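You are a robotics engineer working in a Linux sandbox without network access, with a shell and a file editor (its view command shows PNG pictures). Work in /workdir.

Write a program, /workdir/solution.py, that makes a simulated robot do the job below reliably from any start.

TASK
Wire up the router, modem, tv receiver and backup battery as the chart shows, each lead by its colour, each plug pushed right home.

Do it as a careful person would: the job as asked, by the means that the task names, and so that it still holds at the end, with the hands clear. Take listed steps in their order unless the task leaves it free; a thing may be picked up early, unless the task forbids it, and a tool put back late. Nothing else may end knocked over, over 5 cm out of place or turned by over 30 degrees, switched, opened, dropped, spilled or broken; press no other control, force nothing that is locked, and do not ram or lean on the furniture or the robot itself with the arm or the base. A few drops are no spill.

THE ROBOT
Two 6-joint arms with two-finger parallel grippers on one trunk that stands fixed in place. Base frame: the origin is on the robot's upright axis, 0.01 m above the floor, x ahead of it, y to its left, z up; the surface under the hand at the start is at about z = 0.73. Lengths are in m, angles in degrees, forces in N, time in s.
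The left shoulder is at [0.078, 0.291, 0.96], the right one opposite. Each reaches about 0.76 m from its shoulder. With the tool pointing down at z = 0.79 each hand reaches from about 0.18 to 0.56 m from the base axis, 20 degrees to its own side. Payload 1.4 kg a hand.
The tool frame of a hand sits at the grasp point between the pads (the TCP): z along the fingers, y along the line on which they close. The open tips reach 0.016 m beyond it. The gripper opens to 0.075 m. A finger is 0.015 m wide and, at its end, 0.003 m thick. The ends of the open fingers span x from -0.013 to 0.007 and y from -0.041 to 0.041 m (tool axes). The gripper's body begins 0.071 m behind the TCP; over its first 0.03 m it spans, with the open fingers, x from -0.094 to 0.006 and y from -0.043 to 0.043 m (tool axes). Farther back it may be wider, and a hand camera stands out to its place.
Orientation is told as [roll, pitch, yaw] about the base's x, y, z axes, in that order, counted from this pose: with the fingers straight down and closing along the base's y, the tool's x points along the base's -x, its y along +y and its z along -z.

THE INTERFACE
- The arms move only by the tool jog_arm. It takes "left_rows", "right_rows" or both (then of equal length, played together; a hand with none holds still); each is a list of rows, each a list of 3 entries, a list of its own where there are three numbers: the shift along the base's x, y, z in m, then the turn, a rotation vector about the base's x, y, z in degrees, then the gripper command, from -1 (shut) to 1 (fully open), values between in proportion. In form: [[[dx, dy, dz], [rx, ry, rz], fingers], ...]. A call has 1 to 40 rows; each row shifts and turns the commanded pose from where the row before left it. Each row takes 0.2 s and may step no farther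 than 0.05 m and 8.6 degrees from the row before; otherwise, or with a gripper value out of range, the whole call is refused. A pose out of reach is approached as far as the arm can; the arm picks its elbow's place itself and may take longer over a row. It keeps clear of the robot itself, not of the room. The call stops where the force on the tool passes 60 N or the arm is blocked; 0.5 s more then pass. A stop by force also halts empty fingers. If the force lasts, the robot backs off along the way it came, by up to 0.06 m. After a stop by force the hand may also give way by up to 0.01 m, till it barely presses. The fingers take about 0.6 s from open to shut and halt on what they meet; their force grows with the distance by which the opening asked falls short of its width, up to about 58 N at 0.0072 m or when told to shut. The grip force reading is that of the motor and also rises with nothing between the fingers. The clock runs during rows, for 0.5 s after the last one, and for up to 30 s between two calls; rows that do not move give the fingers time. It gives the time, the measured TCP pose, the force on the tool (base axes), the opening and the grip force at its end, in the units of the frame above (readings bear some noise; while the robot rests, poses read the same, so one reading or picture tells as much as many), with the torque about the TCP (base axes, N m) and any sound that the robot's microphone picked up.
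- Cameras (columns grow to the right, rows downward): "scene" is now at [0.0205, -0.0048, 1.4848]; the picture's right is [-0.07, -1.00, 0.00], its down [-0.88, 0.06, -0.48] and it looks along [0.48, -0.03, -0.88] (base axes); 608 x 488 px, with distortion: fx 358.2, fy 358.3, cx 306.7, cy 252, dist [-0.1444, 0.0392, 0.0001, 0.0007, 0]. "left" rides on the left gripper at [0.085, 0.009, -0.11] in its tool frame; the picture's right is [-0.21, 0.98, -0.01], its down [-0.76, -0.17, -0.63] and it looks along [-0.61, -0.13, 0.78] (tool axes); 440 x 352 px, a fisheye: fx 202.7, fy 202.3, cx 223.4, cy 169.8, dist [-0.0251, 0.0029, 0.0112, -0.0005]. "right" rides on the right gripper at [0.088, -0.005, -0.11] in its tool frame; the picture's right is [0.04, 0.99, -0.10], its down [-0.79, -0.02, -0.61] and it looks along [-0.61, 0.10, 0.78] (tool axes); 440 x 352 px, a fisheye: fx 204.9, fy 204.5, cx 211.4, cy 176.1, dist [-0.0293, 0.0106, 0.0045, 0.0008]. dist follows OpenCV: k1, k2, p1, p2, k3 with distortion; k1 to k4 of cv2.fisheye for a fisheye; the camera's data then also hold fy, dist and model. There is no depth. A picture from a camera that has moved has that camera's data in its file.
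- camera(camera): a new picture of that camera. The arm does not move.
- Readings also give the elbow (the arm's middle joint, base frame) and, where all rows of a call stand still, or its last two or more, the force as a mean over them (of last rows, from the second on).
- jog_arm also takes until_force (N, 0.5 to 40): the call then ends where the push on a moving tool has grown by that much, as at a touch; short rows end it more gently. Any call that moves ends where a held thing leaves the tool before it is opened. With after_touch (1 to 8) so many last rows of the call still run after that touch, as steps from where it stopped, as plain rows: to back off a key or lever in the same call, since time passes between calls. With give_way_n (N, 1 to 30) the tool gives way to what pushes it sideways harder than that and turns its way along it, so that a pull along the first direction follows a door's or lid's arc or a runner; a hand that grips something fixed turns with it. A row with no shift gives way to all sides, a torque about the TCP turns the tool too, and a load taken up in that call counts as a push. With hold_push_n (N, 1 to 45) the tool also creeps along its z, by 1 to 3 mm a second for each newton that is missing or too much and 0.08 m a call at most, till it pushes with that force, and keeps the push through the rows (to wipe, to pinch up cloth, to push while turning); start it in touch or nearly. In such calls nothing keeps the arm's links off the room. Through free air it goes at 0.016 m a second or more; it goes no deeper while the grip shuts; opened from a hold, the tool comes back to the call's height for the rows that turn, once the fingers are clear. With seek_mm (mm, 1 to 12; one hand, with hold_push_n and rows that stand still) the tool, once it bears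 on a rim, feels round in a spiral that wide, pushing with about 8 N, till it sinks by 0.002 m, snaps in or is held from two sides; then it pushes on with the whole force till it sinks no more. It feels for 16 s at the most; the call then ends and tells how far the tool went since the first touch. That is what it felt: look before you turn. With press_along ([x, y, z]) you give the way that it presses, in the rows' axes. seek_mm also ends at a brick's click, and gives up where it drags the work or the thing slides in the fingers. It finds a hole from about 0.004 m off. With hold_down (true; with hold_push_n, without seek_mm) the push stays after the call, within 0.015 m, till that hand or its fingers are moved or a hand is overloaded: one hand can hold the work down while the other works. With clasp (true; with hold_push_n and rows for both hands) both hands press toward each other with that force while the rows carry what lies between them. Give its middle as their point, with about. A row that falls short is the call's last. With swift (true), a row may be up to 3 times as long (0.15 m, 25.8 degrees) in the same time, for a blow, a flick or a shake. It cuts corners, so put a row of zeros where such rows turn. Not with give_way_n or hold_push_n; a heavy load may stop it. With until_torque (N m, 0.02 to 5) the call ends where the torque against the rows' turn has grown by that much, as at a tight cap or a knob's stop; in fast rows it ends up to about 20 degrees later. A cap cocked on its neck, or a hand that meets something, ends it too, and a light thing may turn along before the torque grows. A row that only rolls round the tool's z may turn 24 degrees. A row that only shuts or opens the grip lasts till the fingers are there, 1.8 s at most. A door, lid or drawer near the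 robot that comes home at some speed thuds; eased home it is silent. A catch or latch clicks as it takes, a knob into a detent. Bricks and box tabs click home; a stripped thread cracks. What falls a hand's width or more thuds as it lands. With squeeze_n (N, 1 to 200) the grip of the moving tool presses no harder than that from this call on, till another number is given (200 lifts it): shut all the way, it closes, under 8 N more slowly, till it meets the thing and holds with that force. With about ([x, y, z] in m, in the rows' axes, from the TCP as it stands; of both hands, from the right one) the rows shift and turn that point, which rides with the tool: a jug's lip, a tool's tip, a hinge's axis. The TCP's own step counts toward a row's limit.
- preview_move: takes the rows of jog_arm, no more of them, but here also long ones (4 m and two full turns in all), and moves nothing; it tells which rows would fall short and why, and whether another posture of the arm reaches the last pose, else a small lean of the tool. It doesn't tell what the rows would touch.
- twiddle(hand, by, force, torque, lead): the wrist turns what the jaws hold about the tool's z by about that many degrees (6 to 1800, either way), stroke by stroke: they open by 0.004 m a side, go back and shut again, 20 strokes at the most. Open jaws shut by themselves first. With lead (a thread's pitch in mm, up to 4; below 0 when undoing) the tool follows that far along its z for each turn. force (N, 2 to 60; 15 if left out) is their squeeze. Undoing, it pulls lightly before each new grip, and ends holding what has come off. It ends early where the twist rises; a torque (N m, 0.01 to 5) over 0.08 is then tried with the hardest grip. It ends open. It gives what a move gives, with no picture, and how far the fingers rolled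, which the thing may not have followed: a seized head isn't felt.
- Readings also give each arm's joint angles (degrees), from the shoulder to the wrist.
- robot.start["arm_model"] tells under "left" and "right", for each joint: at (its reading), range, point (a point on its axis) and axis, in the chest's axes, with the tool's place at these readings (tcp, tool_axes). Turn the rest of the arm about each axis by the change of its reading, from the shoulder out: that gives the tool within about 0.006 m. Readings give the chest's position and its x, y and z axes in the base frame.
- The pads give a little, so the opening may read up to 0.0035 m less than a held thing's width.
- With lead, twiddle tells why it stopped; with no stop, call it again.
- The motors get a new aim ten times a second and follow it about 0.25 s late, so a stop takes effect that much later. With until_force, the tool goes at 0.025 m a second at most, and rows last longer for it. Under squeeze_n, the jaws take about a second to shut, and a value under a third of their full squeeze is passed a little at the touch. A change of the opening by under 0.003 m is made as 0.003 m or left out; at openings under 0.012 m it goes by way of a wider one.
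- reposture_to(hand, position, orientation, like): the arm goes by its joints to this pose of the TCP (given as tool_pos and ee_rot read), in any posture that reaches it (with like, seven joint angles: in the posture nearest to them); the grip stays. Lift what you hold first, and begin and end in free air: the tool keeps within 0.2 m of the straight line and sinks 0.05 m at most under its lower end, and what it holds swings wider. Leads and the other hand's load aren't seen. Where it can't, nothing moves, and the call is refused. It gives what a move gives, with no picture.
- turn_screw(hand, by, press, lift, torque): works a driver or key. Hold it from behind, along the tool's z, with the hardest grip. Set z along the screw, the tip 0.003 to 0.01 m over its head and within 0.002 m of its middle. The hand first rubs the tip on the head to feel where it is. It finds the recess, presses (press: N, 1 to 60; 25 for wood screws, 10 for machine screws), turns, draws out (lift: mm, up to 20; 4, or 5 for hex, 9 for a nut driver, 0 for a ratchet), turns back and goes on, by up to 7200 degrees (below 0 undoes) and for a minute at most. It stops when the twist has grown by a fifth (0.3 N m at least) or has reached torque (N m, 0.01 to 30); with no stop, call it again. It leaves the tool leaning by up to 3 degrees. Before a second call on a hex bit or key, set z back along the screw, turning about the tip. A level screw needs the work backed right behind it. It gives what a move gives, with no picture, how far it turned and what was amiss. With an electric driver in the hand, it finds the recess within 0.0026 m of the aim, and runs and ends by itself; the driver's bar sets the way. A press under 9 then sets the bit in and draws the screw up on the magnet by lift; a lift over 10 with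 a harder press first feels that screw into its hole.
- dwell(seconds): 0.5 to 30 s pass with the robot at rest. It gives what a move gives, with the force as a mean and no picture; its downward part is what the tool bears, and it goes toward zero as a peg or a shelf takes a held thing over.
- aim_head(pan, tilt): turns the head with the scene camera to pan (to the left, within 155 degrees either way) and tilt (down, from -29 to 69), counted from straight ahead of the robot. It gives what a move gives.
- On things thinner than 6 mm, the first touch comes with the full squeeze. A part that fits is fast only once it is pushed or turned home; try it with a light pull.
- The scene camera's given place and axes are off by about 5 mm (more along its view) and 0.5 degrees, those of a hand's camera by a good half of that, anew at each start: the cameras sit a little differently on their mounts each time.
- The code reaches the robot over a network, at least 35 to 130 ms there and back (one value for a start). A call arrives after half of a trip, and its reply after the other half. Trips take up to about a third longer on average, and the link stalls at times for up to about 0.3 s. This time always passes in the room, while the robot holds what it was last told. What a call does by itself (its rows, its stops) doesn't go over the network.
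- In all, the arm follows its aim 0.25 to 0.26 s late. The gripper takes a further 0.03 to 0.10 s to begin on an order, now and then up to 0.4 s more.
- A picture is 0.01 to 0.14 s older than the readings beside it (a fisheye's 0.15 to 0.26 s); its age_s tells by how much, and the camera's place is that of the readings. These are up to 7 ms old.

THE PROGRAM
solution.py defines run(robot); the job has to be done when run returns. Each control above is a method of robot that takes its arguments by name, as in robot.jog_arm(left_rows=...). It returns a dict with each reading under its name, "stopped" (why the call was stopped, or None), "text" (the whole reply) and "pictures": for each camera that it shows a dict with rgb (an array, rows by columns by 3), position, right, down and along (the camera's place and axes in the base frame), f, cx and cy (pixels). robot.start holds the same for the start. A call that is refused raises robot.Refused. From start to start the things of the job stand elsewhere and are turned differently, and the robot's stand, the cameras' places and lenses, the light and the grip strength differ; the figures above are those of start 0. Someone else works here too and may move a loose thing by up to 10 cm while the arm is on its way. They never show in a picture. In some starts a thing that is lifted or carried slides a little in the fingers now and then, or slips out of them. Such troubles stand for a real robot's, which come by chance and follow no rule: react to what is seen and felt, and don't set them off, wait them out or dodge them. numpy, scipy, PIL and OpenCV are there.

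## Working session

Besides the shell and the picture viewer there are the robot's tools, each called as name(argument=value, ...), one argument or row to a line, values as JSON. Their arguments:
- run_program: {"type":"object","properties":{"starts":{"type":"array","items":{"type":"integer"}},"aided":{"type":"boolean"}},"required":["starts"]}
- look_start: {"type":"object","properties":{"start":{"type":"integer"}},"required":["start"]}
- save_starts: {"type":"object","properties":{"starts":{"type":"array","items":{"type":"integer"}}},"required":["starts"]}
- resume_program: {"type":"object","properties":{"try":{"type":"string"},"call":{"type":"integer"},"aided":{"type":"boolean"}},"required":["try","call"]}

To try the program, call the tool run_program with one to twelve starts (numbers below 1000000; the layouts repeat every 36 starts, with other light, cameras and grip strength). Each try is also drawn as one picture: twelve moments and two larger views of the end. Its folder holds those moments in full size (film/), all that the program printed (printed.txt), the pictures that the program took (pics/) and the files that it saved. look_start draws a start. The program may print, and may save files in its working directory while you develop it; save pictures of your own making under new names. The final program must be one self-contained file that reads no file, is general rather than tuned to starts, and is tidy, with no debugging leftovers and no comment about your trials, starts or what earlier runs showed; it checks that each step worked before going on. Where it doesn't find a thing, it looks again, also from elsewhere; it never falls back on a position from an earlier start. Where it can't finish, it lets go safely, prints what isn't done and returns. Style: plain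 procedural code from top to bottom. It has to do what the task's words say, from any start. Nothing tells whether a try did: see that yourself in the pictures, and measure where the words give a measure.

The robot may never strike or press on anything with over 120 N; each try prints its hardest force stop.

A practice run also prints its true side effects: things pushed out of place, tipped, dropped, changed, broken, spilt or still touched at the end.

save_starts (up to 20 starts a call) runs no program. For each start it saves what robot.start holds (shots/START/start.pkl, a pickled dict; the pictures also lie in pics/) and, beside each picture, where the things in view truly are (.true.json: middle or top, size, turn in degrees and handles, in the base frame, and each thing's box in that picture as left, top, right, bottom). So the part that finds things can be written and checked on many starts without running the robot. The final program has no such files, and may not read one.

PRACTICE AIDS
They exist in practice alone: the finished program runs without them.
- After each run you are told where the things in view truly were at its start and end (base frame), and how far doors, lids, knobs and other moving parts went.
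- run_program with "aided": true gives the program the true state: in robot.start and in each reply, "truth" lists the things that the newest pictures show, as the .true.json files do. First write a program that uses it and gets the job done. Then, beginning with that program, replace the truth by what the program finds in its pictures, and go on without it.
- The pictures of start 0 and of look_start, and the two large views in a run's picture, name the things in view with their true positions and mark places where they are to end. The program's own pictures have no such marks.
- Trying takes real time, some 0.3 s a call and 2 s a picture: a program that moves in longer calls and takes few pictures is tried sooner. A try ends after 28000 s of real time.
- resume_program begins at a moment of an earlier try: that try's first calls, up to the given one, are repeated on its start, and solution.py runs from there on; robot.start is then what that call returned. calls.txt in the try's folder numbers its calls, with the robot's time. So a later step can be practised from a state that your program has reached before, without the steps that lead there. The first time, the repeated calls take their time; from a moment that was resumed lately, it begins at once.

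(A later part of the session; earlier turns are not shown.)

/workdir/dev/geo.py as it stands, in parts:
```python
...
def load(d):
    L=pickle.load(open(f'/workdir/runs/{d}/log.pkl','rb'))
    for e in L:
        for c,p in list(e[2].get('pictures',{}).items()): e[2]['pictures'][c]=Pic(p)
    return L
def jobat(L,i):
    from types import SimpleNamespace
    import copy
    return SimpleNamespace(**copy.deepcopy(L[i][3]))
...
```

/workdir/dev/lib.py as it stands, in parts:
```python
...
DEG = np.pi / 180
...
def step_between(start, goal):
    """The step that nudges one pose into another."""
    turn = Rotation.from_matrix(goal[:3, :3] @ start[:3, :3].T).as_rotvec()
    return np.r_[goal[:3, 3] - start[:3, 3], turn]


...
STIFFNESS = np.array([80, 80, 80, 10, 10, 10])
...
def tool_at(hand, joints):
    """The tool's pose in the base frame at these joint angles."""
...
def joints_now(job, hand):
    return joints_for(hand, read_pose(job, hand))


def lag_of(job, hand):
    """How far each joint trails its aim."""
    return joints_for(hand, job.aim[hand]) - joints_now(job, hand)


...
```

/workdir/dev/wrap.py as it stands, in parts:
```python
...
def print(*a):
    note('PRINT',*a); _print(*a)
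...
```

```bash
cd /workdir/dev; cat src/40_plugs.py
```

```text
# ---------------------------------------------------------------- seeing plugs and leads

# A plug's frame lies in the middle of its body, x toward the metal nose. Millimetres at size 1:
# the body's width and height, then the nose's length, width and height.
PLUGS = {"round": (12, 12, 9.5, 5.5, 5.5), "network": (14.2, 12, 14, 12, 8.3), "flat": (16, 10, 10, 12.3, 4.5)}
HALF_BODY, LEAD_WIDTH = 13, 4
HALF_LEADS = {"short": 0.21, "long": 0.31}
TRACE_STEP, VIEW_HEIGHT = 5 * MM, 6 * MM
HUES = {"red": 358, "yellow": 46, "green": 132, "blue": 218}
FULL_TINTS = {"red": 0.39, "yellow": 0.39, "green": 0.28, "blue": 0.39}
TABLE_X, TABLE_Y = (-0.235, 0.4), (-0.59, 0.59)


def plug_parts(kind, size):
    """Points in a plug's frame whose hulls are its body, its sleeve and its nose."""
    def ring(x, width, height, rounded):
        turn = np.arange(16) * np.pi / 8 if rounded else np.arange(1, 8, 2) * np.pi / 4
        gain = 0.5 if rounded else 0.5 ** 0.5
        return np.c_[turn * 0 + x, gain * width * np.cos(turn), gain * height * np.sin(turn)] * size * MM

    width, height, length, *nose = PLUGS[kind]
    return (np.vstack([ring(x, width, height, kind == "round") for x in (-HALF_BODY, HALF_BODY)]),
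            np.vstack([ring(-HALF_BODY, 7, 7, True), ring(-HALF_BODY - 10, 5, 5, True)]),
            np.vstack([ring(x, *nose, kind == "round") for x in (HALF_BODY, HALF_BODY + length)]))


def on_table(points, margin=0.0):
    x, y = points[..., 0], points[..., 1]
    return (x > TABLE_X[0] + margin) & (x < TABLE_X[1]) & (y > TABLE_Y[0] + margin) & (y < TABLE_Y[1] - margin)


def box_blocks(job, margin=0.0):
    """The lowest and highest corner of each box."""
    return [box_corners(box, job.size, margin)[[0, -1]] for box in BOXES]


def tab_blocks(job):
    """The same for the tabs by which the boxes are screwed down."""
    return [on_box(box, np.array([[-25, -13, 0], [0, 13, 4]]), job.size) for box in BOXES]


def plug_blocks(sockets):
    """The same for plugs that sit in these sockets."""
    return [socket.place + np.array([[-40, -10, -9], [0, 10, 9]]) * MM for socket in sockets]


def filled(job):
    return [socket for socket in job.sockets if socket.filled]


def meets(blocks, eye, points):
    """Which lines of sight, from the eye through the points, run into a block."""
    hit = np.zeros(points.shape[:-1], bool)
    for block in blocks:
        ends = (block - eye) / (points - eye + 1e-12)[..., None, :]
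        hit |= np.maximum(ends.min(-2).max(-1), 0) < ends.max(-2).min(-1)
    return hit


def colour_maps(rgb, pale):
    """For each bright colour, from 0 to 1, how much the pixels have of it beyond a pale tint."""
    hue, saturation, value = cv2.split(cv2.cvtColor(np.float32(rgb), cv2.COLOR_RGB2HSV))
    tint = saturation * np.minimum(value / 0.4, 1) - pale
    return {colour: np.float32(np.clip(tint / FULL_TINTS[colour], 0, 1) * np.clip(2.5 - abs((hue - own + 180) % 360 - 180) / 12, 0, 1))
            for colour, own in HUES.items()}


def table_view(job, picture, camera, free, middle, half, cell, pale, shadow):
    """A picture spread out on the table, with a map from 0 to 1 for each lead's colour, and one for them all."""
    xs, ys = (middle[i] + np.arange(-round(half[i] / cell), round(half[i] / cell) + 1) * cell for i in (0, 1))
    grid = np.stack(np.meshgrid(xs, ys, [middle[2]], indexing="ij"), -1)[:, :, 0]
    pixels = project(picture, camera, grid)
    seen = (sample(np.pad(np.float32(free[1:-1, 1:-1]), 1), pixels) > 0.99) & on_table(grid)
    boxes = meets(box_blocks(job, 3) + tab_blocks(job), camera[:3, 3], grid)
    seen &= ~meets(plug_blocks(filled(job)), camera[:3, 3], grid) & (boxes | ~meets([job.chart], camera[:3, 3], grid))
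    bare = seen & ~boxes
    rgb = sample(np.float32(picture["rgb"]), pixels) + 4
    white = np.median(rgb[bare], axis=0) if bare.any() else np.float32([128] * 3)
    rgb /= white
    maps = {colour: found * seen for colour, found in colour_maps(rgb, np.where(bare, pale, 0.28)).items()}
    value = rgb.max(-1)
    window = cv2.getStructuringElement(cv2.MORPH_ELLIPSE, (round(16 * MM / cell) * 2 + 1,) * 2)
    ground = cv2.morphologyEx(np.minimum(cv2.GaussianBlur(value, (0, 0), 2), 1.1) * bare, cv2.MORPH_CLOSE, window)
    darkness, neutral = 1 - value / (ground + 1e-3), np.clip(7 * rgb.min(-1) / value - 4, 0, 1) * bare
    clutter = np.max([*maps.values(), np.clip((darkness - shadow) / 0.25, 0, 1) * neutral], axis=0)
    maps["black"] = np.clip((darkness - 0.2) / 0.3, 0, 1) * neutral
    return SimpleNamespace(grid=grid, cell=cell, eye=camera[:3, 3], seen=seen, bare=bare, maps=maps,
                           rgb=rgb,  # DEV
                           clutter=clutter)


def value_at(view, values, places):
    """What a map of a view holds at some places on the table."""
    cells = (np.reshape(places, (-1, 3)) - view.grid[0, 0])[:, 1::-1] / view.cell
    return sample(np.float32(values), cells.reshape(-1, np.shape(places)[-2], 2)).reshape(np.shape(places)[:-1])


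def as_seen(view, points):
    """The places on the table at which points above it show in a view."""
    sights = points - view.eye
    return view.eye + sights * (view.grid[0, 0, 2] - view.eye[2]) / sights[..., 2:]


def head_view(job):
    """The whole table as the head sees it, with both hands out of the way."""
    for hand in SIDE:
        park(job, hand)
    picture = look(job, "scene")
    return table_view(job, picture, job.head, np.ones(picture["rgb"].shape[:2], bool), (0.02, 0, VIEW_HEIGHT), (0.26, 0.6), 2 * MM, 0.06, 0.2)


def hand_view(job, hand, place):
    """The table round a place as a hand's camera sees it."""
    picture = look(job, hand)
    place_hand(job, hand, picture)
    camera = tool_now(job, hand) @ job.mount[hand]
    return table_view(job, picture, camera, clear_of_hand(job, hand, picture, 1), place, (0.08, 0.08), 0.75 * MM, 0.14, 0.42)


def plug_stencil(view, parts, place, heading):
    """Weights that add up to one on the colour map of a plug that lies at about this place."""
    reach, sight = round(36 * MM / view.cell), place - view.eye

    def shade(points, grown=0.0):
        points = points @ rot_z(heading).T
        flat = (points - points[:, 2:] * sight / sight[2])[:, None, 1::-1] + grown * unit(corners((-1, 0, 1), (-1, 0, 1), [0])[:, :2])
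        mask = np.zeros((6 * reach + 3,) * 2, np.float32)
        paint_hull(mask, (flat.reshape(-1, 2) / view.cell + reach) * 3 + 1)
        return cv2.resize(mask, (2 * reach + 1,) * 2, interpolation=cv2.INTER_AREA)

    body, sleeve, nose = parts
    inside, beside = shade(body), 1 - shade(body, 1 * MM)
    zones = ((0.65, inside * (1 - shade(nose))), (0.35, shade(sleeve, -0.5 * MM) * beside),
             (-0.6, shade(body, 4 * MM) * (1 - inside) * (1 - shade(sleeve, 1 * MM))), (-0.4, shade(nose) * beside))
    return sum(weight * zone / max(zone.sum(), 20 * (MM / view.cell) ** 2) for weight, zone in zones)


def search_plug(job, view, colour, kind, near, reach, headings):
    """The place and heading, within reach of a place, at which a plug fits the view best."""
    span = round(36 * MM / view.cell) + round(reach / view.cell)
    middle = np.round((near[:2] - view.grid[0, 0, :2]) / view.cell)
    known = view.bare if colour == "black" else view.seen
    window = cv2.warpAffine(np.float32(np.where(known, view.maps[colour] ** 1.4, 0.3)), np.c_[np.eye(2), span - middle[::-1]],
                            (2 * span + 1,) * 2, borderValue=0.3)
    parts, place, best = plug_parts(kind, job.size), view.grid[0, 0] + np.r_[middle, 0] * view.cell, None
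    for heading in headings:
        scores = cv2.matchTemplate(window, np.float32(plug_stencil(view, parts, place, heading)), cv2.TM_CCORR)
        _, score, _, at = cv2.minMaxLoc(scores)
        if best is None or score > best.score:
            shift = (np.array(at[::-1]) - len(scores) // 2) * view.cell
            best = SimpleNamespace(colour=colour, kind=kind, view=view, score=score, heading=heading, place=place + np.r_[shift, 0])
    return best


def search_any_plug(job, view, colour, near, reach, heading=None):
    """The same for whichever kind of plug that lead has, lying about at a heading or any way round."""
    kinds = sorted({socket.kind for socket in job.sockets if socket.colour == colour and not socket.filled})
    headings = np.arange(0, 360, 9) * DEG if heading is None else heading + np.arange(-27, 28, 9) * DEG
    rough = max((search_plug(job, view, colour, kind, near, reach, headings) for kind in kinds), key=lambda plug: plug.score)
    return max((search_plug(job, view, colour, kind, rough.place, 4 * MM, rough.heading + np.arange(-8, 9, 2) * DEG) for kind in kinds),
               key=lambda plug: plug.score)


def find_plugs(job, view, colour):
    """What looks like plugs of a colour on the table, the clearest first."""
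    thick = cv2.GaussianBlur(np.float32(view.maps[colour]), (0, 0), 5 * MM / view.cell)
    found = []
    while thick.max() > 0.45 and len(found) < 8:
        place = view.grid[np.unravel_index(thick.argmax(), thick.shape)]
        thick[np.linalg.norm(view.grid - place, axis=-1) < 16 * MM] = 0
        found.append(search_any_plug(job, view, colour, place, 14 * MM))
    plugs = []
    for plug in sorted(found, key=lambda plug: -plug.score):
        offsets = [abs((plug.place - other.place) @ rot_z(other.heading)) for other in plugs]
        if plug.score > 0.35 and all(along > 24 * MM or across > 9 * MM for along, across, _ in offsets):
            plugs.append(plug)
    return plugs


def crowding(spot, first, last):
    """How much lies beside a stretch of a plug or lead, in mm along it, where the fingers have to go."""
    edge = PLUGS.get(spot.kind, [LEAD_WIDTH])[0] / 2 + 3.3 * spot.view.cell / MM
    sides = np.array([corners(np.arange(first, last + 1, 1.5), side * np.linspace(edge, edge + 8, 6), [0]) for side in (1, -1)])
    return value_at(spot.view, spot.view.clutter, as_seen(spot.view, spot.place) + sides * MM @ rot_z(spot.heading).T).mean(1).max()


def search_lead(view, spot):
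    """The stretch of a lead that lies nearest to a spot and runs about its way."""
    line = corners(np.arange(-12, 13, 2), (-1, 1), [0]) * MM
    options = list(product(np.arange(-18, 18.1, 0.75) * MM, spot.heading + np.arange(-24, 25, 4) * DEG))
    across = rot_z(spot.heading)[:, 1]
    scores = value_at(view, view.maps[spot.colour], [spot.place + aside * across + line @ rot_z(way).T for aside, way in options]).mean(1)
    best = np.argmax(scores - 25 * np.abs(options)[:, 0])
    return SimpleNamespace(colour=spot.colour, kind="lead", view=view, score=scores[best], heading=options[best][1],
                           place=spot.place + options[best][0] * across)


def trace_lead(view, colour, start, heading):
    """Follows a lead from the middle of a plug with this heading; gives places along it and its way at each."""
    lead = cv2.GaussianBlur(view.maps[colour], (0, 0), 0.8)
    crest = np.clip(3 * lead / (cv2.dilate(lead, np.ones((3, 3))) + 0.01) - 1.5, 0, 1)
    found = np.minimum(lead / 0.3, np.where(cv2.blur(lead, (7, 7)) < 0.55, 1, 0.65)) * crest - 0.5
    gains = np.float32(np.where(view.bare & (view.clutter < lead + 0.25), found, np.maximum(found, -0.08)))
    bends = np.linspace(-30, 30, 9) * DEG
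    ways = np.full((1, 5), heading + np.pi)
    paths = start + direction(ways) * np.arange(5)[:, None] * TRACE_STEP
    scores, best = np.zeros(1), (0, paths[0], ways[0])
    while scores.max() > best[0] - 5 and ways.shape[1] < 140:
        way, parent = (ways[:, -1:] + bends).ravel(), np.repeat(np.arange(len(ways)), len(bends))
        place = paths[parent, -1] + direction(way) * TRACE_STEP
        score = (scores[:, None] - 2 * bends ** 2).ravel() + value_at(view, gains, place)
        order = np.argsort(-score)
        states = np.round(np.c_[place[:, :2] / (3 * MM), way / (15 * DEG)]) @ [1e6, 1e3, 1]
        kept = order[np.sort(np.unique(states[order], return_index=True)[1])[:300]]
        again = (np.linalg.norm(paths[parent[kept], :-3] - place[kept, None], axis=-1) < 6 * MM).any(1)
        scores = score[kept] - 0.9 * again
        paths, ways = np.hstack([paths[parent[kept]], place[kept, None]]), np.c_[ways[parent[kept]], way[kept]]
        if scores.max() > best[0]:
            best = scores.max(), paths[scores.argmax()], ways[scores.argmax()]
    return best[1:]


def end_of(view, colour, start, heading):
    """The far end of a lead, as a plug that could not be made out."""
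    path, ways = trace_lead(view, colour, start, heading)
    return SimpleNamespace(colour=colour, kind=None, view=view, score=0, place=path[-3], heading=ways[-5:-2].mean())


def loose_ends(job, colour):
    """The ends of a lead that are in no socket, each with the lead's path from it and with the other end."""
    view = job.scene
    seated = [SimpleNamespace(place=as_seen(view, socket.place - [HALF_BODY * MM, 0, 0]), heading=0.0, seated=True)
              for socket in filled(job) if socket.colour == colour]
    ends = find_plugs(job, view, colour)[:4]
    for end in ends:
        end.path, end.ways = trace_lead(view, colour, end.place, end.heading)
    ends = sorted((end for end in ends if end.score + len(end.path) / 40 > 1.15),
                  key=lambda end: -end.score - min(len(end.path), 25) / 60)[:2 - len(seated)]
    while len(ends + seated) < 2:
        if ends + seated:
            end = end_of(view, colour, (ends + seated)[0].place, (ends + seated)[0].heading)
        else:
            clearest = view.grid.reshape(-1, 3)[(cv2.blur(view.maps[colour], (25, 25)) * view.maps[colour]).argmax()]
            end = end_of(view, colour, clearest, max(np.arange(0, 360, 30) * DEG, key=lambda way: value_at(
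                view, view.maps[colour], clearest - direction(way) * np.arange(8)[:, None] * TRACE_STEP).sum()))
        end.path, end.ways = trace_lead(view, colour, end.place, end.heading)
        ends.append(end)
    for end, other in zip(ends, (ends + seated)[::-1]):
        end.other, end.seated, end.at_edge = other, False, not on_table(end.place, 0.04)
        end.hangs = end.at_edge and not end.kind and TRACE_STEP * len(end.path) < 2 * half_length(job, colour) - 0.1
    return ends


def onto_lids(job, places):
    """Places of the head's view; those that show on a box's lid are moved up there."""
    eye, places = job.scene.eye, np.array(places)
    for low, high in box_blocks(job):
        above = eye + (places - eye) * (high[2] + VIEW_HEIGHT - eye[2]) / (places - eye)[:, 2:]
        inside = ((above > low + 3 * MM) & (above < high - 3 * MM))[:, :2].all(1)
        places[inside] = above[inside]
    return places


def half_length(job, colour):
    """Half the length of a lead: the long ones are for sockets that lie far apart."""
    return HALF_LEADS["long" if np.ptp([socket.place[1] for socket in job.sockets if socket.colour == colour]) > 0.2 else "short"]


def hairpin_of(job, ends):
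    """A loose lead keeps the shape of a hairpin. Gives its bend, the place between its plugs, its heading and half length."""
    def span(path):
        return np.min([np.linalg.norm(path - end.place, axis=-1) for end in ends], axis=0)

    strands = [onto_lids(job, end.path[:span(end.path).argmax() + 1]) for end in ends]
    bend, mouth = max((strand[-1] for strand in strands), key=span), (ends[0].place + ends[1].place) / 2
    x, y, _ = mouth - bend
    return SimpleNamespace(colour=ends[0].colour, ends=ends, strands=strands, bend=bend, mouth=mouth, heading=np.arctan2(y, x),
                           half=half_length(job, ends[0].colour))
```

```bash
cd /workdir/dev; export OMP_NUM_THREADS=1; cat pd.py; ls /workdir | head -30; ls /workdir/runs 2>/dev/null | tail -12; python3 pd.py 037_start45 037_start49 | cut -c1-260
```

```text
from lib import *
from geo import *
import sys,re
for r in sys.argv[1:]:
    L=load(r);txt=open(f'/workdir/runs/{r}/out.txt').read().replace('np.float64','').splitlines();out=[];job=jobat(L,34 if L[34][0]=='camera' else 32)
    ry=np.arctan2(job.row[1,0],job.row[0,0])/DEG;print(r)
    for ln in txt:
        m=re.match(r'\[(\d+) [\d.]+\] +(\w+)',ln)
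        if not m: continue
        if m[2]=='sight': out=[]
        if m[2] in('push','rest'):
            F=np.array(re.search(r'F\[(.*?)\]',ln)[1].split(),float);t=re.search(r'T\[(.*?)\] (\S+) (\S+)',ln)
            out.append((F,np.array(t[1].split(','),float),(float(t[2])-ry)%180-90,float(t[3])-90))
        if m[2]=='IN' and 'True' in ln:
            kind=[k for k in PLUGS if k in ln][0]
            print(' ',kind[0],' '.join(f"{F[0]:.0f}/{F[2]:.0f}:{((c-out[-1][1])@job.row[:3,0])/MM:.0f},{y:.0f},{t:.0f}" for F,c,y,t in out[:-1][-6:]).replace('-0','0'))
dev
pics
runs
shots
solution.py
start0
030_start44
031_start37
032_start42
033_start42
034_start42
035_start42
036_start36
037_start45
037_start46
037_start47
037_start48
037_start49
037_start45
  r 10/-2:-6,0,0 14/1:-4,0,4 11/-3:-4,0,-1 16/-4:-4,0,-1 19/-4:-4,0,-1 20/0:0,0,2
  f 10/-1:-6,-1,-2 11/3:-3,-1,2 10/-2:-3,-1,-1 14/-2:-3,-1,-1 18/-2:-3,-1,-1 20/1:0,0,1
  n 5/-1:-6,0,-1 10/-2:-5,0,-2 14/-3:-4,0,-2 18/-3:-4,0,-3 20/1:0,0,1
  n 6/-2:-9,1,-2 10/-2:-5,0,-1 10/-3:-5,1,-2 15/-3:-5,1,-2 18/-3:-5,1,-2 20/0:0,0,0
  n 6/-2:-8,0,0 9/-1:-5,0,0 14/-3:-4,-1,-1 17/-1:0,0,0
  n 6/-2:-9,0,-2 10/-1:-5,0,-2 10/-2:-5,0,-3 15/-3:-5,0,-3 18/-3:-5,0,-3 20/0:0,0,1
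  r 11/-1:-6,1,0 13/4:-4,1,4 10/-2:-4,1,-2 14/-2:-4,1,-2 18/-2:-4,1,-2 20/2:0,0,1
  r 11/-2:-7,1,1 12/2:-4,1,5 10/-2:-4,1,1 14/-2:-4,1,1 18/-2:-4,1,1 20/2:0,1,3
037_start49
  r 5/-2:-5,1,1 9/-1:0,1,0
  r 6/-2:-4,1,0 9/-2:0,1,0
  r 7/-2:-6,1,1 9/-1:0,1,0
  f 6/-4:-9,1,0 9/-1:-5,1,-1 9/0:0,1,0
  n 4/0:-6,1,0 8/0:0,1,1
  n 4/-2:-9,1,-3 10/-2:-5,1,-3 14/-2:-5,1,-3 18/-3:-5,1,-3 19/2:0,1,0
  r 7/-3:-7,1,-1 11/-2:-5,2,-1 10/-2:-4,2,-2 13/-2:0,1,-1
  n 4/0:-6,1,1 8/0:0,1,1
  n 3/0:-6,1,2 8/0:0,1,2
```

```bash
cd /workdir/dev; cat show.sh; W=200 ./show.sh 037_start45 60 112
```

```text
#!/bin/bash
# show.sh run from to [grep -v pattern]
awk -v a=$2 -v b=$3 '{n=substr($1,2)+0; if(n>=a&&n<=b) print}' /workdir/runs/$1/out.txt | sed -E 's/np.float(64|32)//g; s/array//g; s/ +/ /g; s/\[ /[/g; s/^\[([0-9]+) [0-9.]+\]/\1/; s/\. /.0 /g' | grep -vE "${4:-zzzz}" | cut -c1-${W:-150}
64 sight [0.62 1.04 1.2 0.06 -0.14 0.09] nose [5.0 0.22 28.84] F[1.4 0.4 -3.1] w27.9 T[0.48, -0.015, 0.768] -92.0 94
69 push 10 -2 0 [11.0 -2.1 2.1 -0.5 -1.1 -0.3] 12 F[10.9 0.2 -0.8] w9.9 T[0.48, -0.015, 0.768] -91.0 95
70 push 14 -2 0 [11.3 -2.3 1.9 -0.4 -1.4 -0.2] 16 F[14.6 0.4 -1.8] w9.9 T[0.48, -0.015, 0.768] -91.0 95
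71 push 18 -2 0 [11.0 -3.0 1.2 -0.4 -1.3 -0.3] 20 F[18.7 0.4 -2.8] w9.9 T[0.48, -0.015, 0.768] -91.0 95
72 push 22 -5 0 [10.8 -3.3 1.9 -0.3 -3.8 -0.3] 23 F[21.9 0.1 -1.2] w9.9 T[0.48, -0.015, 0.767] -91.0 97
73 push 26 -2 3 [11.6 -3.3 -0.3 0.2 -2.1 2.2] 22 F[23.7 -0.6 -6.8] w9.9 T[0.48, -0.016, 0.767] -89.0 98
74 push 30 -2 -3 [12.4 -5.5 -1.8 0.0 -0.7 -2.4] 24 F[27.6 0.2 -12.0 ] w9.9 T[0.48, -0.015, 0.766] -90.0 100
75 push 34 0 0 [14.3 -4.6 -3.0 0.9 0.4 -0.0 ] 26 F[30.2 -0.4 -15.7] w10.1 T[0.48, -0.015, 0.766] -90.0 100
76 push 38 -2 0 [24.1 -4.3 -5.4 1.3 -2.6 -0.2] 25 F[31.7 -0.7 -17.0 ] w10.3 T[0.48, -0.015, 0.766] -90.0 100
77 push 42 -4 2 [25.0 -4.4 -6.0 1.3 -2.9 0.3] 27 F[37.0 -0.5 -24.7] w10.3 T[0.48, -0.015, 0.766] -90.0 100
78 STOPPED right stopped in row 2 (right hand): the force on the tool passed its limit at 67 N (the readings are from after the stop); the commanded pose is now the measured one {}
78 push 46 -2 -2 [23.1 -2.8 -3.9 1.9 -1.6 -0.6] 0 F[0.0 0.0 0.] w10.3 T[0.479, -0.015, 0.767] -91.0 96
80 rest [22.9 -2.4 -4.1] F[0.2 0.2 -1.0 ] w10.3 T[0.479, -0.015, 0.767] -91.0 97
80 AGAIN BACKUP BATTERY 9 V True False
84 sight [1.64 -0.85 0.76 -0.03 -0.33 -0.12] nose [8.07 -6.71 20.97] F[-2.6 0.6 0.3] w27.2 T[0.479, -0.015, 0.767] -91.0 97
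88 push 10 -2 0 [20.0 -1.4 0.3 -1.2 -1.8 -0.1] 10 F[9.5 0.6 -1.7] w10.1 T[0.479, -0.016, 0.767] -90.0 96
89 push 14 -2 0 [20.4 -1.4 0.1 -1.2 -1.7 0.2] 15 F[14.1 0.8 -2.2] w10.1 T[0.479, -0.016, 0.767] -89.0 96
90 push 18 -2 0 [20.5 -2.1 0.1 -1.3 -1.6 0.2] 19 F[17.9 1.0 -2.9] w10.1 T[0.479, -0.016, 0.767] -89.0 97
91 push 22 -5 0 [20.7 -2.1 -0.2 -1.7 -3.8 0.5] 24 F[21.9 0.9 -1.7] w10.1 T[0.48, -0.016, 0.766] -90.0 100
92 push 26 -2 3 [22.1 -1.8 -2.2 -0.9 -2.0 2.2] 23 F[23.4 -0.1 -5.7] w10.3 T[0.48, -0.016, 0.766] -89.0 101
93 push 30 -2 -3 [22.9 -3.2 -2.5 -2.8 -1.7 -1.6] 25 F[28.5 1.4 -13.6] w10.1 T[0.48, -0.015, 0.766] -91.0 101
94 push 34 0 0 [23.7 -3.9 -2.8 -3.0 -1.5 -0.8] 26 F[30.8 0.4 -17.0 ] w10.1 T[0.48, -0.015, 0.766] -91.0 101
95 STOPPED right stopped in row 2 (right hand): the arm was blocked (hand on something outside); the commanded pose is now the measured one {}
95 push 38 -2 0 [21.6 -0.9 -0.8 -1.8 -0.6 -0.2] 0 F[0.0 0.0 0.] w10.1 T[0.479, -0.015, 0.767] -91.0 98
96 push 42 -4 2 [25.0 -3.5 -5.5 -0.7 -3.6 0.5] 26 F[36.0 -0.5 -23.3] w10.3 T[0.48, -0.016, 0.762] -92.0 113
97 push 46 -2 -2 [14.5 0.6 -6.6 1.0 0.0 -0.1] 28 F[41.4 0.9 -34.5] w10.3 T[0.478, -0.015, 0.763] -93.0 107
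99 rest [-140.4 144.8 -39.0 ] F[16.7 8.2 -1.9] w10.1 T[0.337, 0.108, 0.75] -60.0 80
99 AGAIN BACKUP BATTERY 9 V False False
101 STOPPED right None {'right hand out of reach, approached as far as the arm can': "row 2 (row 2: the arm can't take that pose from this posture; short by 0.015 m and 3.0 degrees)"}
104 TURN green [-208.0 90.] 60 None
105 TURN green [-208.0 90.] 60 None
106 TURN green [-208.0 90.] 60 None
107 TURN green [-208.0 90.] 60 None
108 TURN green [-208.0 90.] 60 None
109 TURN green [-208.0 90.] 60 None
110 TURN green [-208.0 90.] 60 None
111 TURN green [-208.0 90.] 60 None
112 TURN red [-157.0 212.] -101 ('left', -3, 15, 30)
```

```bash
cd /workdir/dev; W=200 ./show.sh 037_start45 34 63; grep -n "dev_plug" -A12 src/*.py dbg*.py build.py 2>/dev/null | grep -A14 "def dev_plug"; cat build.py
```

```text
34 NEXT green round [-38.0 132.] 59 0.77 L 85 to BACKUP BATTERY 9 V 0
34 grip ('left', 'FINAL')
36 see round [-39.5 127.5] 61 score 0.9 crowd 0.0
39 down: floor -0.1 miss [1.71 0.25 0.0 ] F[1.3 0.9 -3.8] w23.0 T[0.453, 0.198, 0.748] -29.0 90
40 shut: width 11.4 ahead 12.1 z -0.6 F[1.7 0.7 -4.3] w9.9 T[0.452, 0.199, 0.748] -29.0 90
43 sight [0.61 -0.08 1.31 -0.09 -0.3 0.3 ] nose [-11.88 -1.89 7.92] F[1.3 -0.4 -2.7] w9.9 T[0.462, -0.017, 0.777] -90.0 91
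46 touch [1.2 0.9 -0.0 ]
47 light [1.6 1.5 -0.1]
48 push 6 0 0 [4.2 1.9 -0.6 0.2 0.0 -0.0 ] 7 F[6.2 -1.2 -0.8] w9.9 T[0.477, -0.015, 0.769] -90.0 91
49 push 10 1 0 [4.3 3.6 -1.6 0.8 0.6 0.0 ] 9 F[10.2 -0.3 -2.6] w9.9 T[0.478, -0.015, 0.769] -90.0 90
50 push 14 1 0 [5.5 4.5 -1.2 0.6 0.9 -0.0 ] 14 F[14.6 -0.6 -2.3] w9.9 T[0.478, -0.015, 0.769] -90.0 90
51 push 18 1 0 [6.1 5.6 -1.5 0.5 1.0 -0.0 ] 18 F[18.3 -0.5 -2.5] w9.9 T[0.479, -0.015, 0.769] -91.0 90
52 push 22 -2 0 [7.3 6.2 -3.1 0.2 -1.3 0.1] 21 F[20.8 0.1 0.1] w9.9 T[0.48, -0.015, 0.767] -91.0 97
53 push 26 1 3 [7.2 7.2 -5.0 0.3 1.1 2.3] 20 F[24.5 -0.4 -8.7] w9.9 T[0.48, -0.016, 0.767] -88.0 96
54 push 30 1 -3 [8.7 6.7 -6.4 -0.5 1.4 -1.8] 23 F[27.7 0.4 -10.2] w10.1 T[0.48, -0.015, 0.766] -92.0 100
55 push 34 3 0 [9.2 7.6 -8.7 0.3 3.2 -1.0 ] 24 F[30.6 -0.6 -17.6] w9.9 T[0.48, -0.015, 0.766] -92.0 100
56 push 38 1 0 [17.1 7.5 -10.8 -0.8 0.6 -0.2] 23 F[32.4 0.1 -18.3] w10.4 T[0.48, -0.015, 0.766] -92.0 100
58 rest [16.7 -0.1 -8.7] F[0.5 -0.1 -0.8] w10.3 T[0.48, -0.015, 0.766] -92.0 99
58 IN False BACKUP BATTERY 9 V green round left off [7.7 -0.1 -8.7]
import sys,glob,pickle,base64
src=''.join(open(f).read() for f in sorted(glob.glob('/workdir/dev/src/*.py'))).rstrip()+'\n'
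clean=''.join(l for l in src.splitlines(True) if not l.rstrip().endswith('# DEV'))
open('/workdir/dev/lib.py','w').write(src+'def note(*a): print(*a)\n')
a=sys.argv[1:]
extra=''
for x in list(a):
    if ':' in x:
        a.remove(x);r,i=x.split(':');i=int(i)
        L=pickle.load(open(f'/workdir/runs/{r}/log.pkl','rb'))
        assert L[i][0]=='camera',[(k,L[k][0]) for k in range(i-3,i+4)]
        extra=f"\n_SNAP={base64.b64encode(pickle.dumps(L[i][3]))!r}\n"+'''
def resume(robot):
    import base64
    _JOB[0]=SimpleNamespace(**_pk.loads(base64.b64decode(_SNAP)));_JOB[0].robot=robot;_JOB[0].reach={}
    return _JOB[0]
'''
if a:
    if a[0]=='final': open('/workdir/solution.py','w').write(clean)
    else: open('/workdir/solution.py','w').write(src+'\n\n'+''.join(open('/workdir/dev/'+f).read() for f in a if f!='dev')+open('/workdir/dev/wrap.py').read()+extra)
```

```bash
cd /workdir/dev; export OMP_NUM_THREADS=1; ls /workdir/runs | tr '\n' ' '; echo; python3 pd.py 037_start46 037_start47 037_start48 030_start37 030_start42 030_start43 030_start44 | awk '{ if (NF>5) {printf "  %s", $1; for(i=NF-3;i<=NF;i++) printf " %s", $i; print ""} else print }' | cut -c1-200
```

```text
003_start0 004_start0 004_start1 004_start10 004_start11 004_start2 004_start3 004_start4 004_start5 004_start6 004_start7 004_start8 004_start9 005_start0 006_start0 007_start0 008_start0 009_start0 010_start0 011_start0 012_start0 013_start0 014_start0 015_start0 016_start0 016_start4 018_start36 018_start38 018_start39 018_start41 019_start36 020_start36 021_start36 022_start38 023_start38 024_start38 025_start36 025_start37 025_start42 025_start43 026_start43 027_start0 028_start42 029_start42 030_start37 030_start42 030_start43 030_start44 031_start37 032_start42 033_start42 034_start42 035_start42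 036_start36 037_start45 037_start46 037_start47 037_start48 037_start49 
037_start46
  r 6/-1:-6,0,0 10/-2:-4,0,0 14/-2:-2,0,-1 17/-1:0,0,-1
  r 10/-2:-4,0,0 14/-2:-4,0,0 18/-2:-4,0,0 20/2:0,0,2
  n 5/0:-4,0,-1 9/-1:0,0,-1
  n 5/-2:-8,0,0 9/-1:-5,0,0 13/-1:0,0,0
  f 10/-2:-4,-1,-3 14/-2:-4,-1,-3 18/-1:-3,-1,-3 20/2:0,0,0
  r 11/-2:-4,0,0 11/-3:-4,0,-1 14/-2:-2,0,0 18/-2:0,0,0
  r 6/-1:-5,0,0 9/-1:0,0,0
  r 10/-2:-6,0,1 14/-1:-5,0,1 17/0:-2,0,1 21/1:0,0,1
  n 5/-2:-8,0,-1 10/-2:-5,0,-1 13/-1:0,0,0
  n 10/0:-6,0,0 10/-2:-6,0,-1 14/-2:-5,0,-1 17/-1:0,0,-1
037_start47
  r 10/-2:-5,0,-2 14/-1:-5,0,-2 17/-1:-5,0,-2 20/1:0,1,1
  r 10/-2:-4,0,-1 14/-2:-4,0,-2 18/-2:-4,0,-2 20/1:0,0,2
  n 10/-2:-5,1,-2 14/-2:-5,1,-2 18/-3:-5,1,-2 20/1:0,1,2
  n 9/-1:-6,1,-4 14/-2:-6,1,-4 18/-2:-6,1,-4 20/2:0,1,0
  r 10/0:-5,0,-1 14/-3:-5,0,-1 18/-3:-5,0,-1 0/0:0,1,2
  f 10/-2:-4,0,-1 14/-2:-4,0,-2 18/-2:-4,0,-2 21/0:0,1,2
  r 14/-3:-5,1,-1 18/-2:-5,1,-1 20/1:-4,2,2 24/-6:0,4,0
  n 10/-1:-5,1,-2 13/-1:-5,1,-2 18/-1:-4,0,-2 19/3:0,0,2
  n 10/-2:-6,1,-2 14/-1:-5,1,-2 18/-2:-5,1,-2 20/2:0,1,1
  r 10/-2:-5,1,1 14/-2:-5,2,1 18/-2:-4,2,1 20/2:0,2,4
037_start48
  r 10/-2:-4,1,-1 14/-2:-4,2,-2 19/-3:-4,2,-2 20/1:0,1,2
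  r 10/-2:-5,2,0 14/-2:-4,2,-1 17/-2:-4,2,-1 20/0:0,1,2
  r 11/-4:-4,1,0 16/-4:-4,1,0 20/-5:-4,1,0 22/-4:0,0,3
  f 11/-2:-6,0,-1 14/-2:-4,0,-1 18/-2:-4,0,-1 20/1:0,1,2
  n 6/-1:-6,1,-1 10/-3:-5,1,-2 14/-3:-4,1,-2 17/-1:0,1,-2
  n 5/-1:-5,1,-1 9/-1:0,1,-2
  r 11/-3:-4,-31,-1 14/-3:-4,-32,-1 18/-2:-3,-28,-1 21/-1:0,56,2
  r 14/-3:-5,-8,-3 18/-3:-5,-8,-3 21/1:-2,0,-1 24/-7:0,-3,-2
  n 4/-1:-10,1,-1 9/0:-5,0,-1 12/0:0,1,-1
  n 10/-2:-7,1,-5 15/-3:-7,1,-5 19/-3:-7,0,-5 21/-2:0,1,-1
030_start37
  r 6/-2:-4,1,1 10/0:0,1,2
  r 5/-2:-6,1,1 10/0:-3,1,1 9/-1:0,1,0
  n 5/-1:-6,1,-1 10/-2:-4,1,-1 13/-1:0,1,-1
  r 9/-4:-6,0,1 12/-2:-6,0,1 15/-1:-1,1,4 10/-3:0,0,-1
  f 7/-1:-6,-1,1 10/0:-4,-1,1 9/-2:-4,-1,-1 13/-1:0,0,-1
  n 5/0:-6,0,0 9/-1:-5,0,0 13/0:0,0,0
  n 6/-1:-6,0,0 9/-2:-4,0,-1 13/-2:0,0,-1
  r 6/-2:-6,1,1 11/-1:-4,1,1 10/-2:-3,1,-1 13/-2:0,1,-1
  r 11/-1:-7,2,7 11/7:-3,2,10 10/-2:-3,1,3 14/-2:0,2,4
030_start42
  r 11/-4:-5,0,0 15/-4:-5,0,0 19/-4:-5,0,0 20/0:0,0,2
  r 18/-2:-5,0,0 21/0:-3,0,4 24/-8:-1,3,2 28/-9:0,-2,2
  f 12/-3:-5,0,-3 15/-3:-4,0,-3 18/-2:-4,0,-3 20/2:0,0,1
  r 15/-3:-3,2,0 11/-4:-3,3,-1 15/-4:-3,3,-1 18/-3:0,2,-1
  n 11/-3:-5,0,-1 15/-3:-5,1,-1 18/-3:-4,0,-1 21/1:0,0,2
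  n 14/-2:-5,0,2 18/-3:-5,0,2 21/0:-4,0,4 23/-6:0,2,1
  n 10/-2:-6,0,0 14/-2:-5,0,0 17/-2:-4,0,0 21/0:0,0,3
  n 12/0:-12,0,-1 0/0:-26,0,-2 10/8:-6,3,4 8/0:0,0,-1
  r 10/-2:-4,0,1 14/0:-4,0,1 18/-2:-4,0,1 20/2:-1,1,5
030_start43
  r 10/-3:-4,1,1 14/-3:-4,1,1 18/-4:-4,1,1 21/-1:0,1,3
  r 5/-2:-5,-1,0 10/-1:-4,-1,0 10/-2:-4,-1,0 14/-2:0,-1,0
  n 4/1:-10,1,0 8/0:-4,1,0 13/-1:0,1,0
  n 5/-2:-8,0,2 8/-1:0,0,2
  r 12/-4:-5,-1,-2 16/-4:-4,-1,-2 18/-3:-2,-1,-2 21/-1:0,-1,1
  f 5/-2:-6,-1,0 10/-2:-4,-1,0 15/-2:-3,-1,0 17/-1:0,-1,0
  n 4/-1:-9,0,1 7/0:0,0,2
  n 5/0:-5,0,1 9/0:0,0,1
  r 11/-2:-4,0,1 10/-3:-4,1,-1 14/-3:-3,0,-1 17/-2:0,0,0
  r 12/-3:-5,1,4 11/-4:-5,0,2 15/-4:-4,0,2 18/-2:-1,0,3
030_start44
  r 10/-2:-5,1,-1 14/-2:-4,1,-1 17/-2:-2,1,-1 20/1:0,1,1
  r 10/-2:-5,1,0 14/-2:-4,1,0 18/-2:-4,1,0 19/2:0,1,2
  r 10/-2:-2,0,-4 14/-2:-2,0,-4 18/-2:-2,0,-4 21/0:0,0,0
  f 10/-1:-5,0,-2 10/-2:-4,0,-3 14/-2:-4,0,-3 17/-1:0,0,-3
  n 12/1:-7,3,3 10/-2:-6,1,0 15/-3:-5,0,0 17/-1:0,0,1
  n 11/-4:-12,1,0 9/1:-5,1,4 9/-1:-4,1,0 13/-1:0,1,1
  n 5/0:-6,1,1 9/0:0,0,0
  n 5/-1:-8,0,1 9/-1:-4,0,0 13/-1:0,0,0
  r 16/-2:-3,1,7 10/-2:-3,1,3 14/-2:-3,1,3 17/-2:0,1,4
  r 14/0:-3,1,6 10/-2:-3,1,1 15/-3:-3,1,1 17/-1:-1,1,2
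```

```bash
cd /workdir/dev; export OMP_NUM_THREADS=1; cat geo.py | head -60; cat wrap.py
```

```text
import numpy as np, cv2, pickle, json
from scipy.spatial.transform import Rotation as Rot
np.set_printoptions(precision=4,suppress=True,linewidth=200)
class Pic(dict):
    def __missing__(s,k):
        if k!='rgb': raise KeyError(k)
        return cv2.imdecode(s['png'],1)
def load(d):
    L=pickle.load(open(f'/workdir/runs/{d}/log.pkl','rb'))
    for e in L:
        for c,p in list(e[2].get('pictures',{}).items()): e[2]['pictures'][c]=Pic(p)
    return L
def jobat(L,i):
    from types import SimpleNamespace
    import copy
    return SimpleNamespace(**copy.deepcopy(L[i][3]))
def pics(L,cam): return [(i,e[2]['pictures'][cam]) for i,e in enumerate(L) if cam in e[2].get('pictures',{})]
def campose(p): return np.array([p['right'],p['down'],p['along']]).T,np.array(p['position'])
def lens(p,X):
    x,y,z=X[...,0],X[...,1],X[...,2];k=p['dist']
    if p['model']=='fisheye':
        r=np.hypot(x,y)+1e-12;t=np.arctan2(r,z);t2=t*t
        s=t*(1+t2*(k[0]+t2*(k[1]+t2*(k[2]+t2*k[3]))))/r
        u,v=x*s,y*s
    else:
        x=x/z;y=y/z;r2=x*x+y*y;s=1+r2*(k[0]+r2*(k[1]+r2*k[4]))
        u=x*s+2*k[2]*x*y+k[3]*(r2+2*x*x);v=y*s+k[2]*(r2+2*y*y)+2*k[3]*x*y
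    return np.stack([p['f']*u+p['cx'],p['fy']*v+p['cy']],-1)
def proj(p,P,pose=None):
    R,t=pose or campose(p); return lens(p,(np.asarray(P)-t)@R)
def ortho(p,o,du,dv,w,h,pose=None):
    P=np.array(o)+np.arange(w)[None,:,None]*np.array(du)+np.arange(h)[:,None,None]*np.array(dv)
    uv=proj(p,P,pose).astype(np.float32)
    return cv2.remap(p['rgb'],uv[...,0],uv[...,1],cv2.INTER_CUBIC)
def save(f,im): cv2.imwrite(f,im[...,::-1] if im.ndim==3 else im)


import pickle as _pk, sys as _sys, traceback as _tb, copy as _cp
np.set_printoptions(precision=2,suppress=True,linewidth=200)
_JOB=[None]
class _Log:
    def __init__(s,robot):
        s.r=robot; s.log=[('start',{},dict(robot.start),None,'')]; s.start=robot.start; s.Refused=robot.Refused
    def __getattr__(s,n):
        f=getattr(s.r,n)
        def g(**k):
            r=f(**k); j=_JOB[0]; snap=None
            if j is not None:
                snap=_cp.deepcopy({a:b for a,b in vars(j).items() if a not in('robot','scene','reach')}) if n=='camera' else {'aim':dict(j.aim)}
            e=dict(r)
            if n=='camera': e['pictures']={c:{a:b for a,b in p.items() if a!='rgb'}|{'png':cv2.imencode('.png',p['rgb'])[1]} for c,p in r['pictures'].items()}
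            s.log.append((n,k,e,snap,'/'.join(x.name for x in _tb.extract_stack()[-7:-1])))
            return r
        return g
_run=run; _begin=begin; _print=print; _OUT=[None]
def begin(robot):
    _JOB[0]=_begin(robot); return _JOB[0]
def note(*a):
    j=_JOB[0]; _print(f"[{len(j.robot.log)-1} {j.state['clock']}]" if j else '',*a,file=_OUT[0],flush=True)
def print(*a):
    note('PRINT',*a); _print(*a)
def run(robot):
    R=_Log(robot); _OUT[0]=open('out.txt','w')
    try: _run(R)
    except Exception: note(_tb.format_exc()); raise
    finally:
        _pk.dump(R.log,open('log.pkl','wb')); _OUT[0].close()
U6=np.repeat([MM,DEG],3)
def dev_plug(job,h):
    s=job.state
    P=[t for t in s.get('truth',[]) if 'plug' in t['name']]
    t=min(P,key=lambda t:np.linalg.norm(np.subtract(t['centre'],s[h+'_tool_pos'])),default=None)
    q=joints_now(job,h)
    F=np.linalg.lstsq(np.transpose([lead_for(job,h,q,f,tips_in_tool(0)[:3,3])/FRICTION for f in np.eye(3)]),lag_of(job,h)/FRICTION,rcond=None)[0]
    return f"F{F.round(1)} w{s[h+'_grip_width']/MM:.1f}"+(f" T{t['centre']} {t['yaw']} {t.get('tilt')}" if t else '')
def dev_view(job,p):
    v=p.view;im=np.uint8(np.clip(v.rgb*140,0,255))
    a=(p.place-v.grid[0,0])[1::-1]/v.cell;b=a+np.array([np.sin(p.heading),np.cos(p.heading)])*30
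    cv2.line(im,tuple(np.int32(a*16)),tuple(np.int32(b*16)),(255,0,255),1,cv2.LINE_AA,4)
    job.robot.log[-1][2]['view']=cv2.imencode('.jpg',im[::-1,::-1,::-1])[1]
    note('    see',p.kind,(p.place[:2]/MM).round(1),round(wrapped(p.heading)/DEG),'score',round(getattr(p,'score',0),2),'crowd',round(float(crowding(p,-22,24)),2))
```

```bash
cd /workdir/dev; export OMP_NUM_THREADS=1; python3 build.py; cat > sat.py <<'E'
from lib import *
from geo import *
import sys
for r,h,idx in (('037_start45','right',range(69,78)),('037_start45','left',range(49,57)),):
    L=load(r);job=jobat(L,34)
    for i in idx:
        job.state=L[i][2];job.aim=L[i][3]['aim'];q=joints_now(job,h);T=tool_at(h,q)
        J=np.array([step_between(T,tool_at(h,q+s))/1e-5 for s in 1e-5*np.eye(6)])
        w=np.r_[job.state[h+'_ft_force'],job.state[h+'_ft_torque']]
        print(i,'q',(q/DEG).round(),'lag*K',(lag_of(job,h)*STIFFNESS).round(1),'tau',(-J@w).round(1),'F',(w[:3]@job.row[:3,:3]).round(1))
E
python3 sat.py
```

```text
69 q [ 39.  45.   2. -75. -21. -36.] lag*K [-0.4  1.5 -1.5  0.2  0.3 -0. ] tau [-3.6  0.4  0.8  0.4 -1.3  0.4] F [-2.5  7.4  0.3]
70 q [ 39.  45.   2. -76. -21. -36.] lag*K [-2.4 -1.2 -2.2 -2.  -1.   0.1] tau [-5.   0.  -0.8 -0.8 -1.6  0.4] F [-8.9  6.5  1.6]
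71 q [ 38.  45.   2. -76. -21. -36.] lag*K [-4.2 -1.8 -3.1 -2.7 -1.1  0.1] tau [-5.7 -0.3 -2.6 -1.8 -1.9  0.4] F [-15.    4.1   2.7]
72 q [ 39.  44.   5. -80. -23. -36.] lag*K [-6.1 -0.4 -8.7 -2.7 -1.2  0.1] tau [-6.4 -1.2 -3.5 -2.4 -2.2  0.2] F [-16.5   4.3   1.8]
73 q [ 38.  44.   5. -80. -20. -33.] lag*K [-4.1 -3.  -3.4 -4.2 -2.5 -0.3] tau [-6.9 -1.1 -7.4 -5.2 -2.   0.2] F [-30.7  -3.2   7.4]
74 q [ 38.  46.   1. -75. -22. -38.] lag*K [-8.  -2.3 -2.2 -4.6 -1.6  1.1] tau [-6.4 -0.1 -8.3 -6.4 -1.9 -0.4] F [-34.6  -8.2  12. ]
75 q [ 37.  46.   1. -75. -19. -36.] lag*K [-5.6  2.4 -6.1 -4.2 -2.8 -0.6] tau [-8.6  2.1 -4.7 -4.4 -2.5  0.1] F [-29.5   1.1  13.4]
76 q [ 37.  46.   2. -80. -21. -35.] lag*K [-8.9  2.6 -8.6 -3.6 -2.2 -0. ] tau [-9.8  5.2 -1.  -2.  -2.7  0.3] F [-25.3   6.2  16.6]
77 q [ 37.  46.   3. -81. -20. -34.] lag*K [-8.6  3.4 -4.8 -4.2 -2.6 -0.1] tau [-11.5   8.5  -1.1  -2.6  -2.4   0.7] F [-36.    4.5  25.6]
49 q [-44.  48.  -5. -71.  26.  39.] lag*K [ 1.5 -1.6  0.4 -1.5  0.3 -0. ] tau [ 3.  -1.8 -4.7 -3.2  0.7  0.2] F [-15.5   4.7   1.4]
50 q [-43.  48.  -5. -71.  26.  39.] lag*K [ 3.4 -0.  -3.5 -1.6  0.8 -0. ] tau [ 5.1 -1.1 -3.  -2.2  1.5  0. ] F [-14.   -1.5   1.4]
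51 q [-43.  48.  -5. -71.  26.  38.] lag*K [ 4.6 -1.4 -2.8 -2.4  1.2 -0. ] tau [ 5.9 -1.8 -3.5 -2.3  1.8 -0.1] F [-15.5  -2.7  -0.1]
52 q [-44.  47.  -2. -76.  27.  38.] lag*K [ 6.5 -0.6 -8.3 -2.3  1.3 -0. ] tau [ 7.6 -0.1 -1.6 -1.4  2.3 -0.2] F [-14.6  -7.2   2.4]
53 q [-43.  49.  -6. -70.  27.  41.] lag*K [ 5.7 -5.5  2.5 -4.6  2.2 -0.5] tau [ 7.6 -0.8 -6.3 -4.9  2.   0.3] F [-28.8   4.1   6.8]
54 q [-42.  48.  -3. -74.  24.  36.] lag*K [ 6.9  2.4 -9.6 -3.   2.6  1. ] tau [ 9.8  2.9 -0.2 -1.3  2.9 -0.6] F [-19.   -9.9   9.3]
55 q [-42.  49.  -7. -70.  23.  37.] lag*K [ 9.2 -1.9  2.4 -4.8  2.2 -0.5] tau [ 8.6  1.9 -7.5 -6.8  2.2  0.7] F [-38.9   9.9  16.5]
56 q [-42.  49.  -5. -74.  25.  37.] lag*K [ 9.7  4.6 -8.1 -3.3  2.3  0.2] tau [10.2  5.5 -0.6 -2.4  2.7  0.3] F [-24.7  -4.5  17.2]
```

```bash
cd /workdir/dev; export OMP_NUM_THREADS=1; sed -i "s/L\[i\]\[3\]\['aim'\]/L[i+1][3]['aim']/" sat.py; python3 sat.py
```

```text
69 q [ 39.  45.   2. -75. -21. -36.] lag*K [-2.5 -1.3 -1.6 -2.1 -1.   0.1] tau [-3.6  0.4  0.8  0.4 -1.3  0.4] F [-2.5  7.4  0.3]
70 q [ 39.  45.   2. -76. -21. -36.] lag*K [-4.3 -1.8 -3.  -2.7 -1.1  0.1] tau [-5.   0.  -0.8 -0.8 -1.6  0.4] F [-8.9  6.5  1.6]
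71 q [ 38.  45.   2. -76. -21. -36.] lag*K [-5.3 -1.7 -4.4 -3.4 -1.5  0.1] tau [-5.7 -0.3 -2.6 -1.8 -1.9  0.4] F [-15.    4.1   2.7]
72 q [ 39.  44.   5. -80. -23. -36.] lag*K [-5.7 -2.8 -4.1 -4.1 -1.9  0.1] tau [-6.4 -1.2 -3.5 -2.4 -2.2  0.2] F [-16.5   4.3   1.8]
73 q [ 38.  44.   5. -80. -20. -33.] lag*K [-7.6  0.1 -7.4 -3.8 -1.9  0.2] tau [-6.9 -1.1 -7.4 -5.2 -2.   0.2] F [-30.7  -3.2   7.4]
74 q [ 38.  46.   1. -75. -22. -38.] lag*K [-7.   2.4 -6.2 -4.2 -2.4 -0.2] tau [-6.4 -0.1 -8.3 -6.4 -1.9 -0.4] F [-34.6  -8.2  12. ]
75 q [ 37.  46.   1. -75. -19. -36.] lag*K [-9.1  3.5 -6.6 -4.5 -2.4  0.1] tau [-8.6  2.1 -4.7 -4.4 -2.5  0.1] F [-29.5   1.1  13.4]
76 q [ 37.  46.   2. -80. -21. -35.] lag*K [-8.8  3.5 -4.1 -4.3 -2.6  0. ] tau [-9.8  5.2 -1.  -2.  -2.7  0.3] F [-25.3   6.2  16.6]
77 q [ 37.  46.   3. -81. -20. -34.] lag*K [-10.7   6.4  -3.2  -4.7  -2.4   0.4] tau [-11.5   8.5  -1.1  -2.6  -2.4   0.7] F [-36.    4.5  25.6]
49 q [-44.  48.  -5. -71.  26.  39.] lag*K [ 3.9 -0.1 -3.7 -1.6  0.8 -0.1] tau [ 3.  -1.8 -4.7 -3.2  0.7  0.2] F [-15.5   4.7   1.4]
50 q [-43.  48.  -5. -71.  26.  39.] lag*K [ 4.9 -1.4 -2.7 -2.5  1.2 -0. ] tau [ 5.1 -1.1 -3.  -2.2  1.5  0. ] F [-14.   -1.5   1.4]
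51 q [-43.  48.  -5. -71.  26.  38.] lag*K [ 6.1 -1.7 -3.9 -3.1  1.6 -0. ] tau [ 5.9 -1.8 -3.5 -2.3  1.8 -0.1] F [-15.5  -2.7  -0.1]
52 q [-44.  47.  -2. -76.  27.  38.] lag*K [ 6.3 -3.  -3.4 -3.6  2.1 -0.1] tau [ 7.6 -0.1 -1.6 -1.4  2.3 -0.2] F [-14.6  -7.2   2.4]
53 q [-43.  49.  -6. -70.  27.  41.] lag*K [ 8.3  1.  -6.2 -3.6  2.1  0.2] tau [ 7.6 -0.8 -6.3 -4.9  2.   0.3] F [-28.8   4.1   6.8]
54 q [-42.  48.  -3. -74.  24.  36.] lag*K [ 9.5  0.5 -2.5 -4.1  2.2 -0.3] tau [ 9.8  2.9 -0.2 -1.3  2.9 -0.6] F [-19.   -9.9   9.3]
55 q [-42.  49.  -7. -70.  23.  37.] lag*K [10.   4.5 -5.1 -4.1  2.4  0.2] tau [ 8.6  1.9 -7.5 -6.8  2.2  0.7] F [-38.9   9.9  16.5]
56 q [-42.  49.  -5. -74.  25.  37.] lag*K [10.3  4.1 -2.4 -4.1  2.6  0.2] tau [10.2  5.5 -0.6 -2.4  2.7  0.3] F [-24.7  -4.5  17.2]
```

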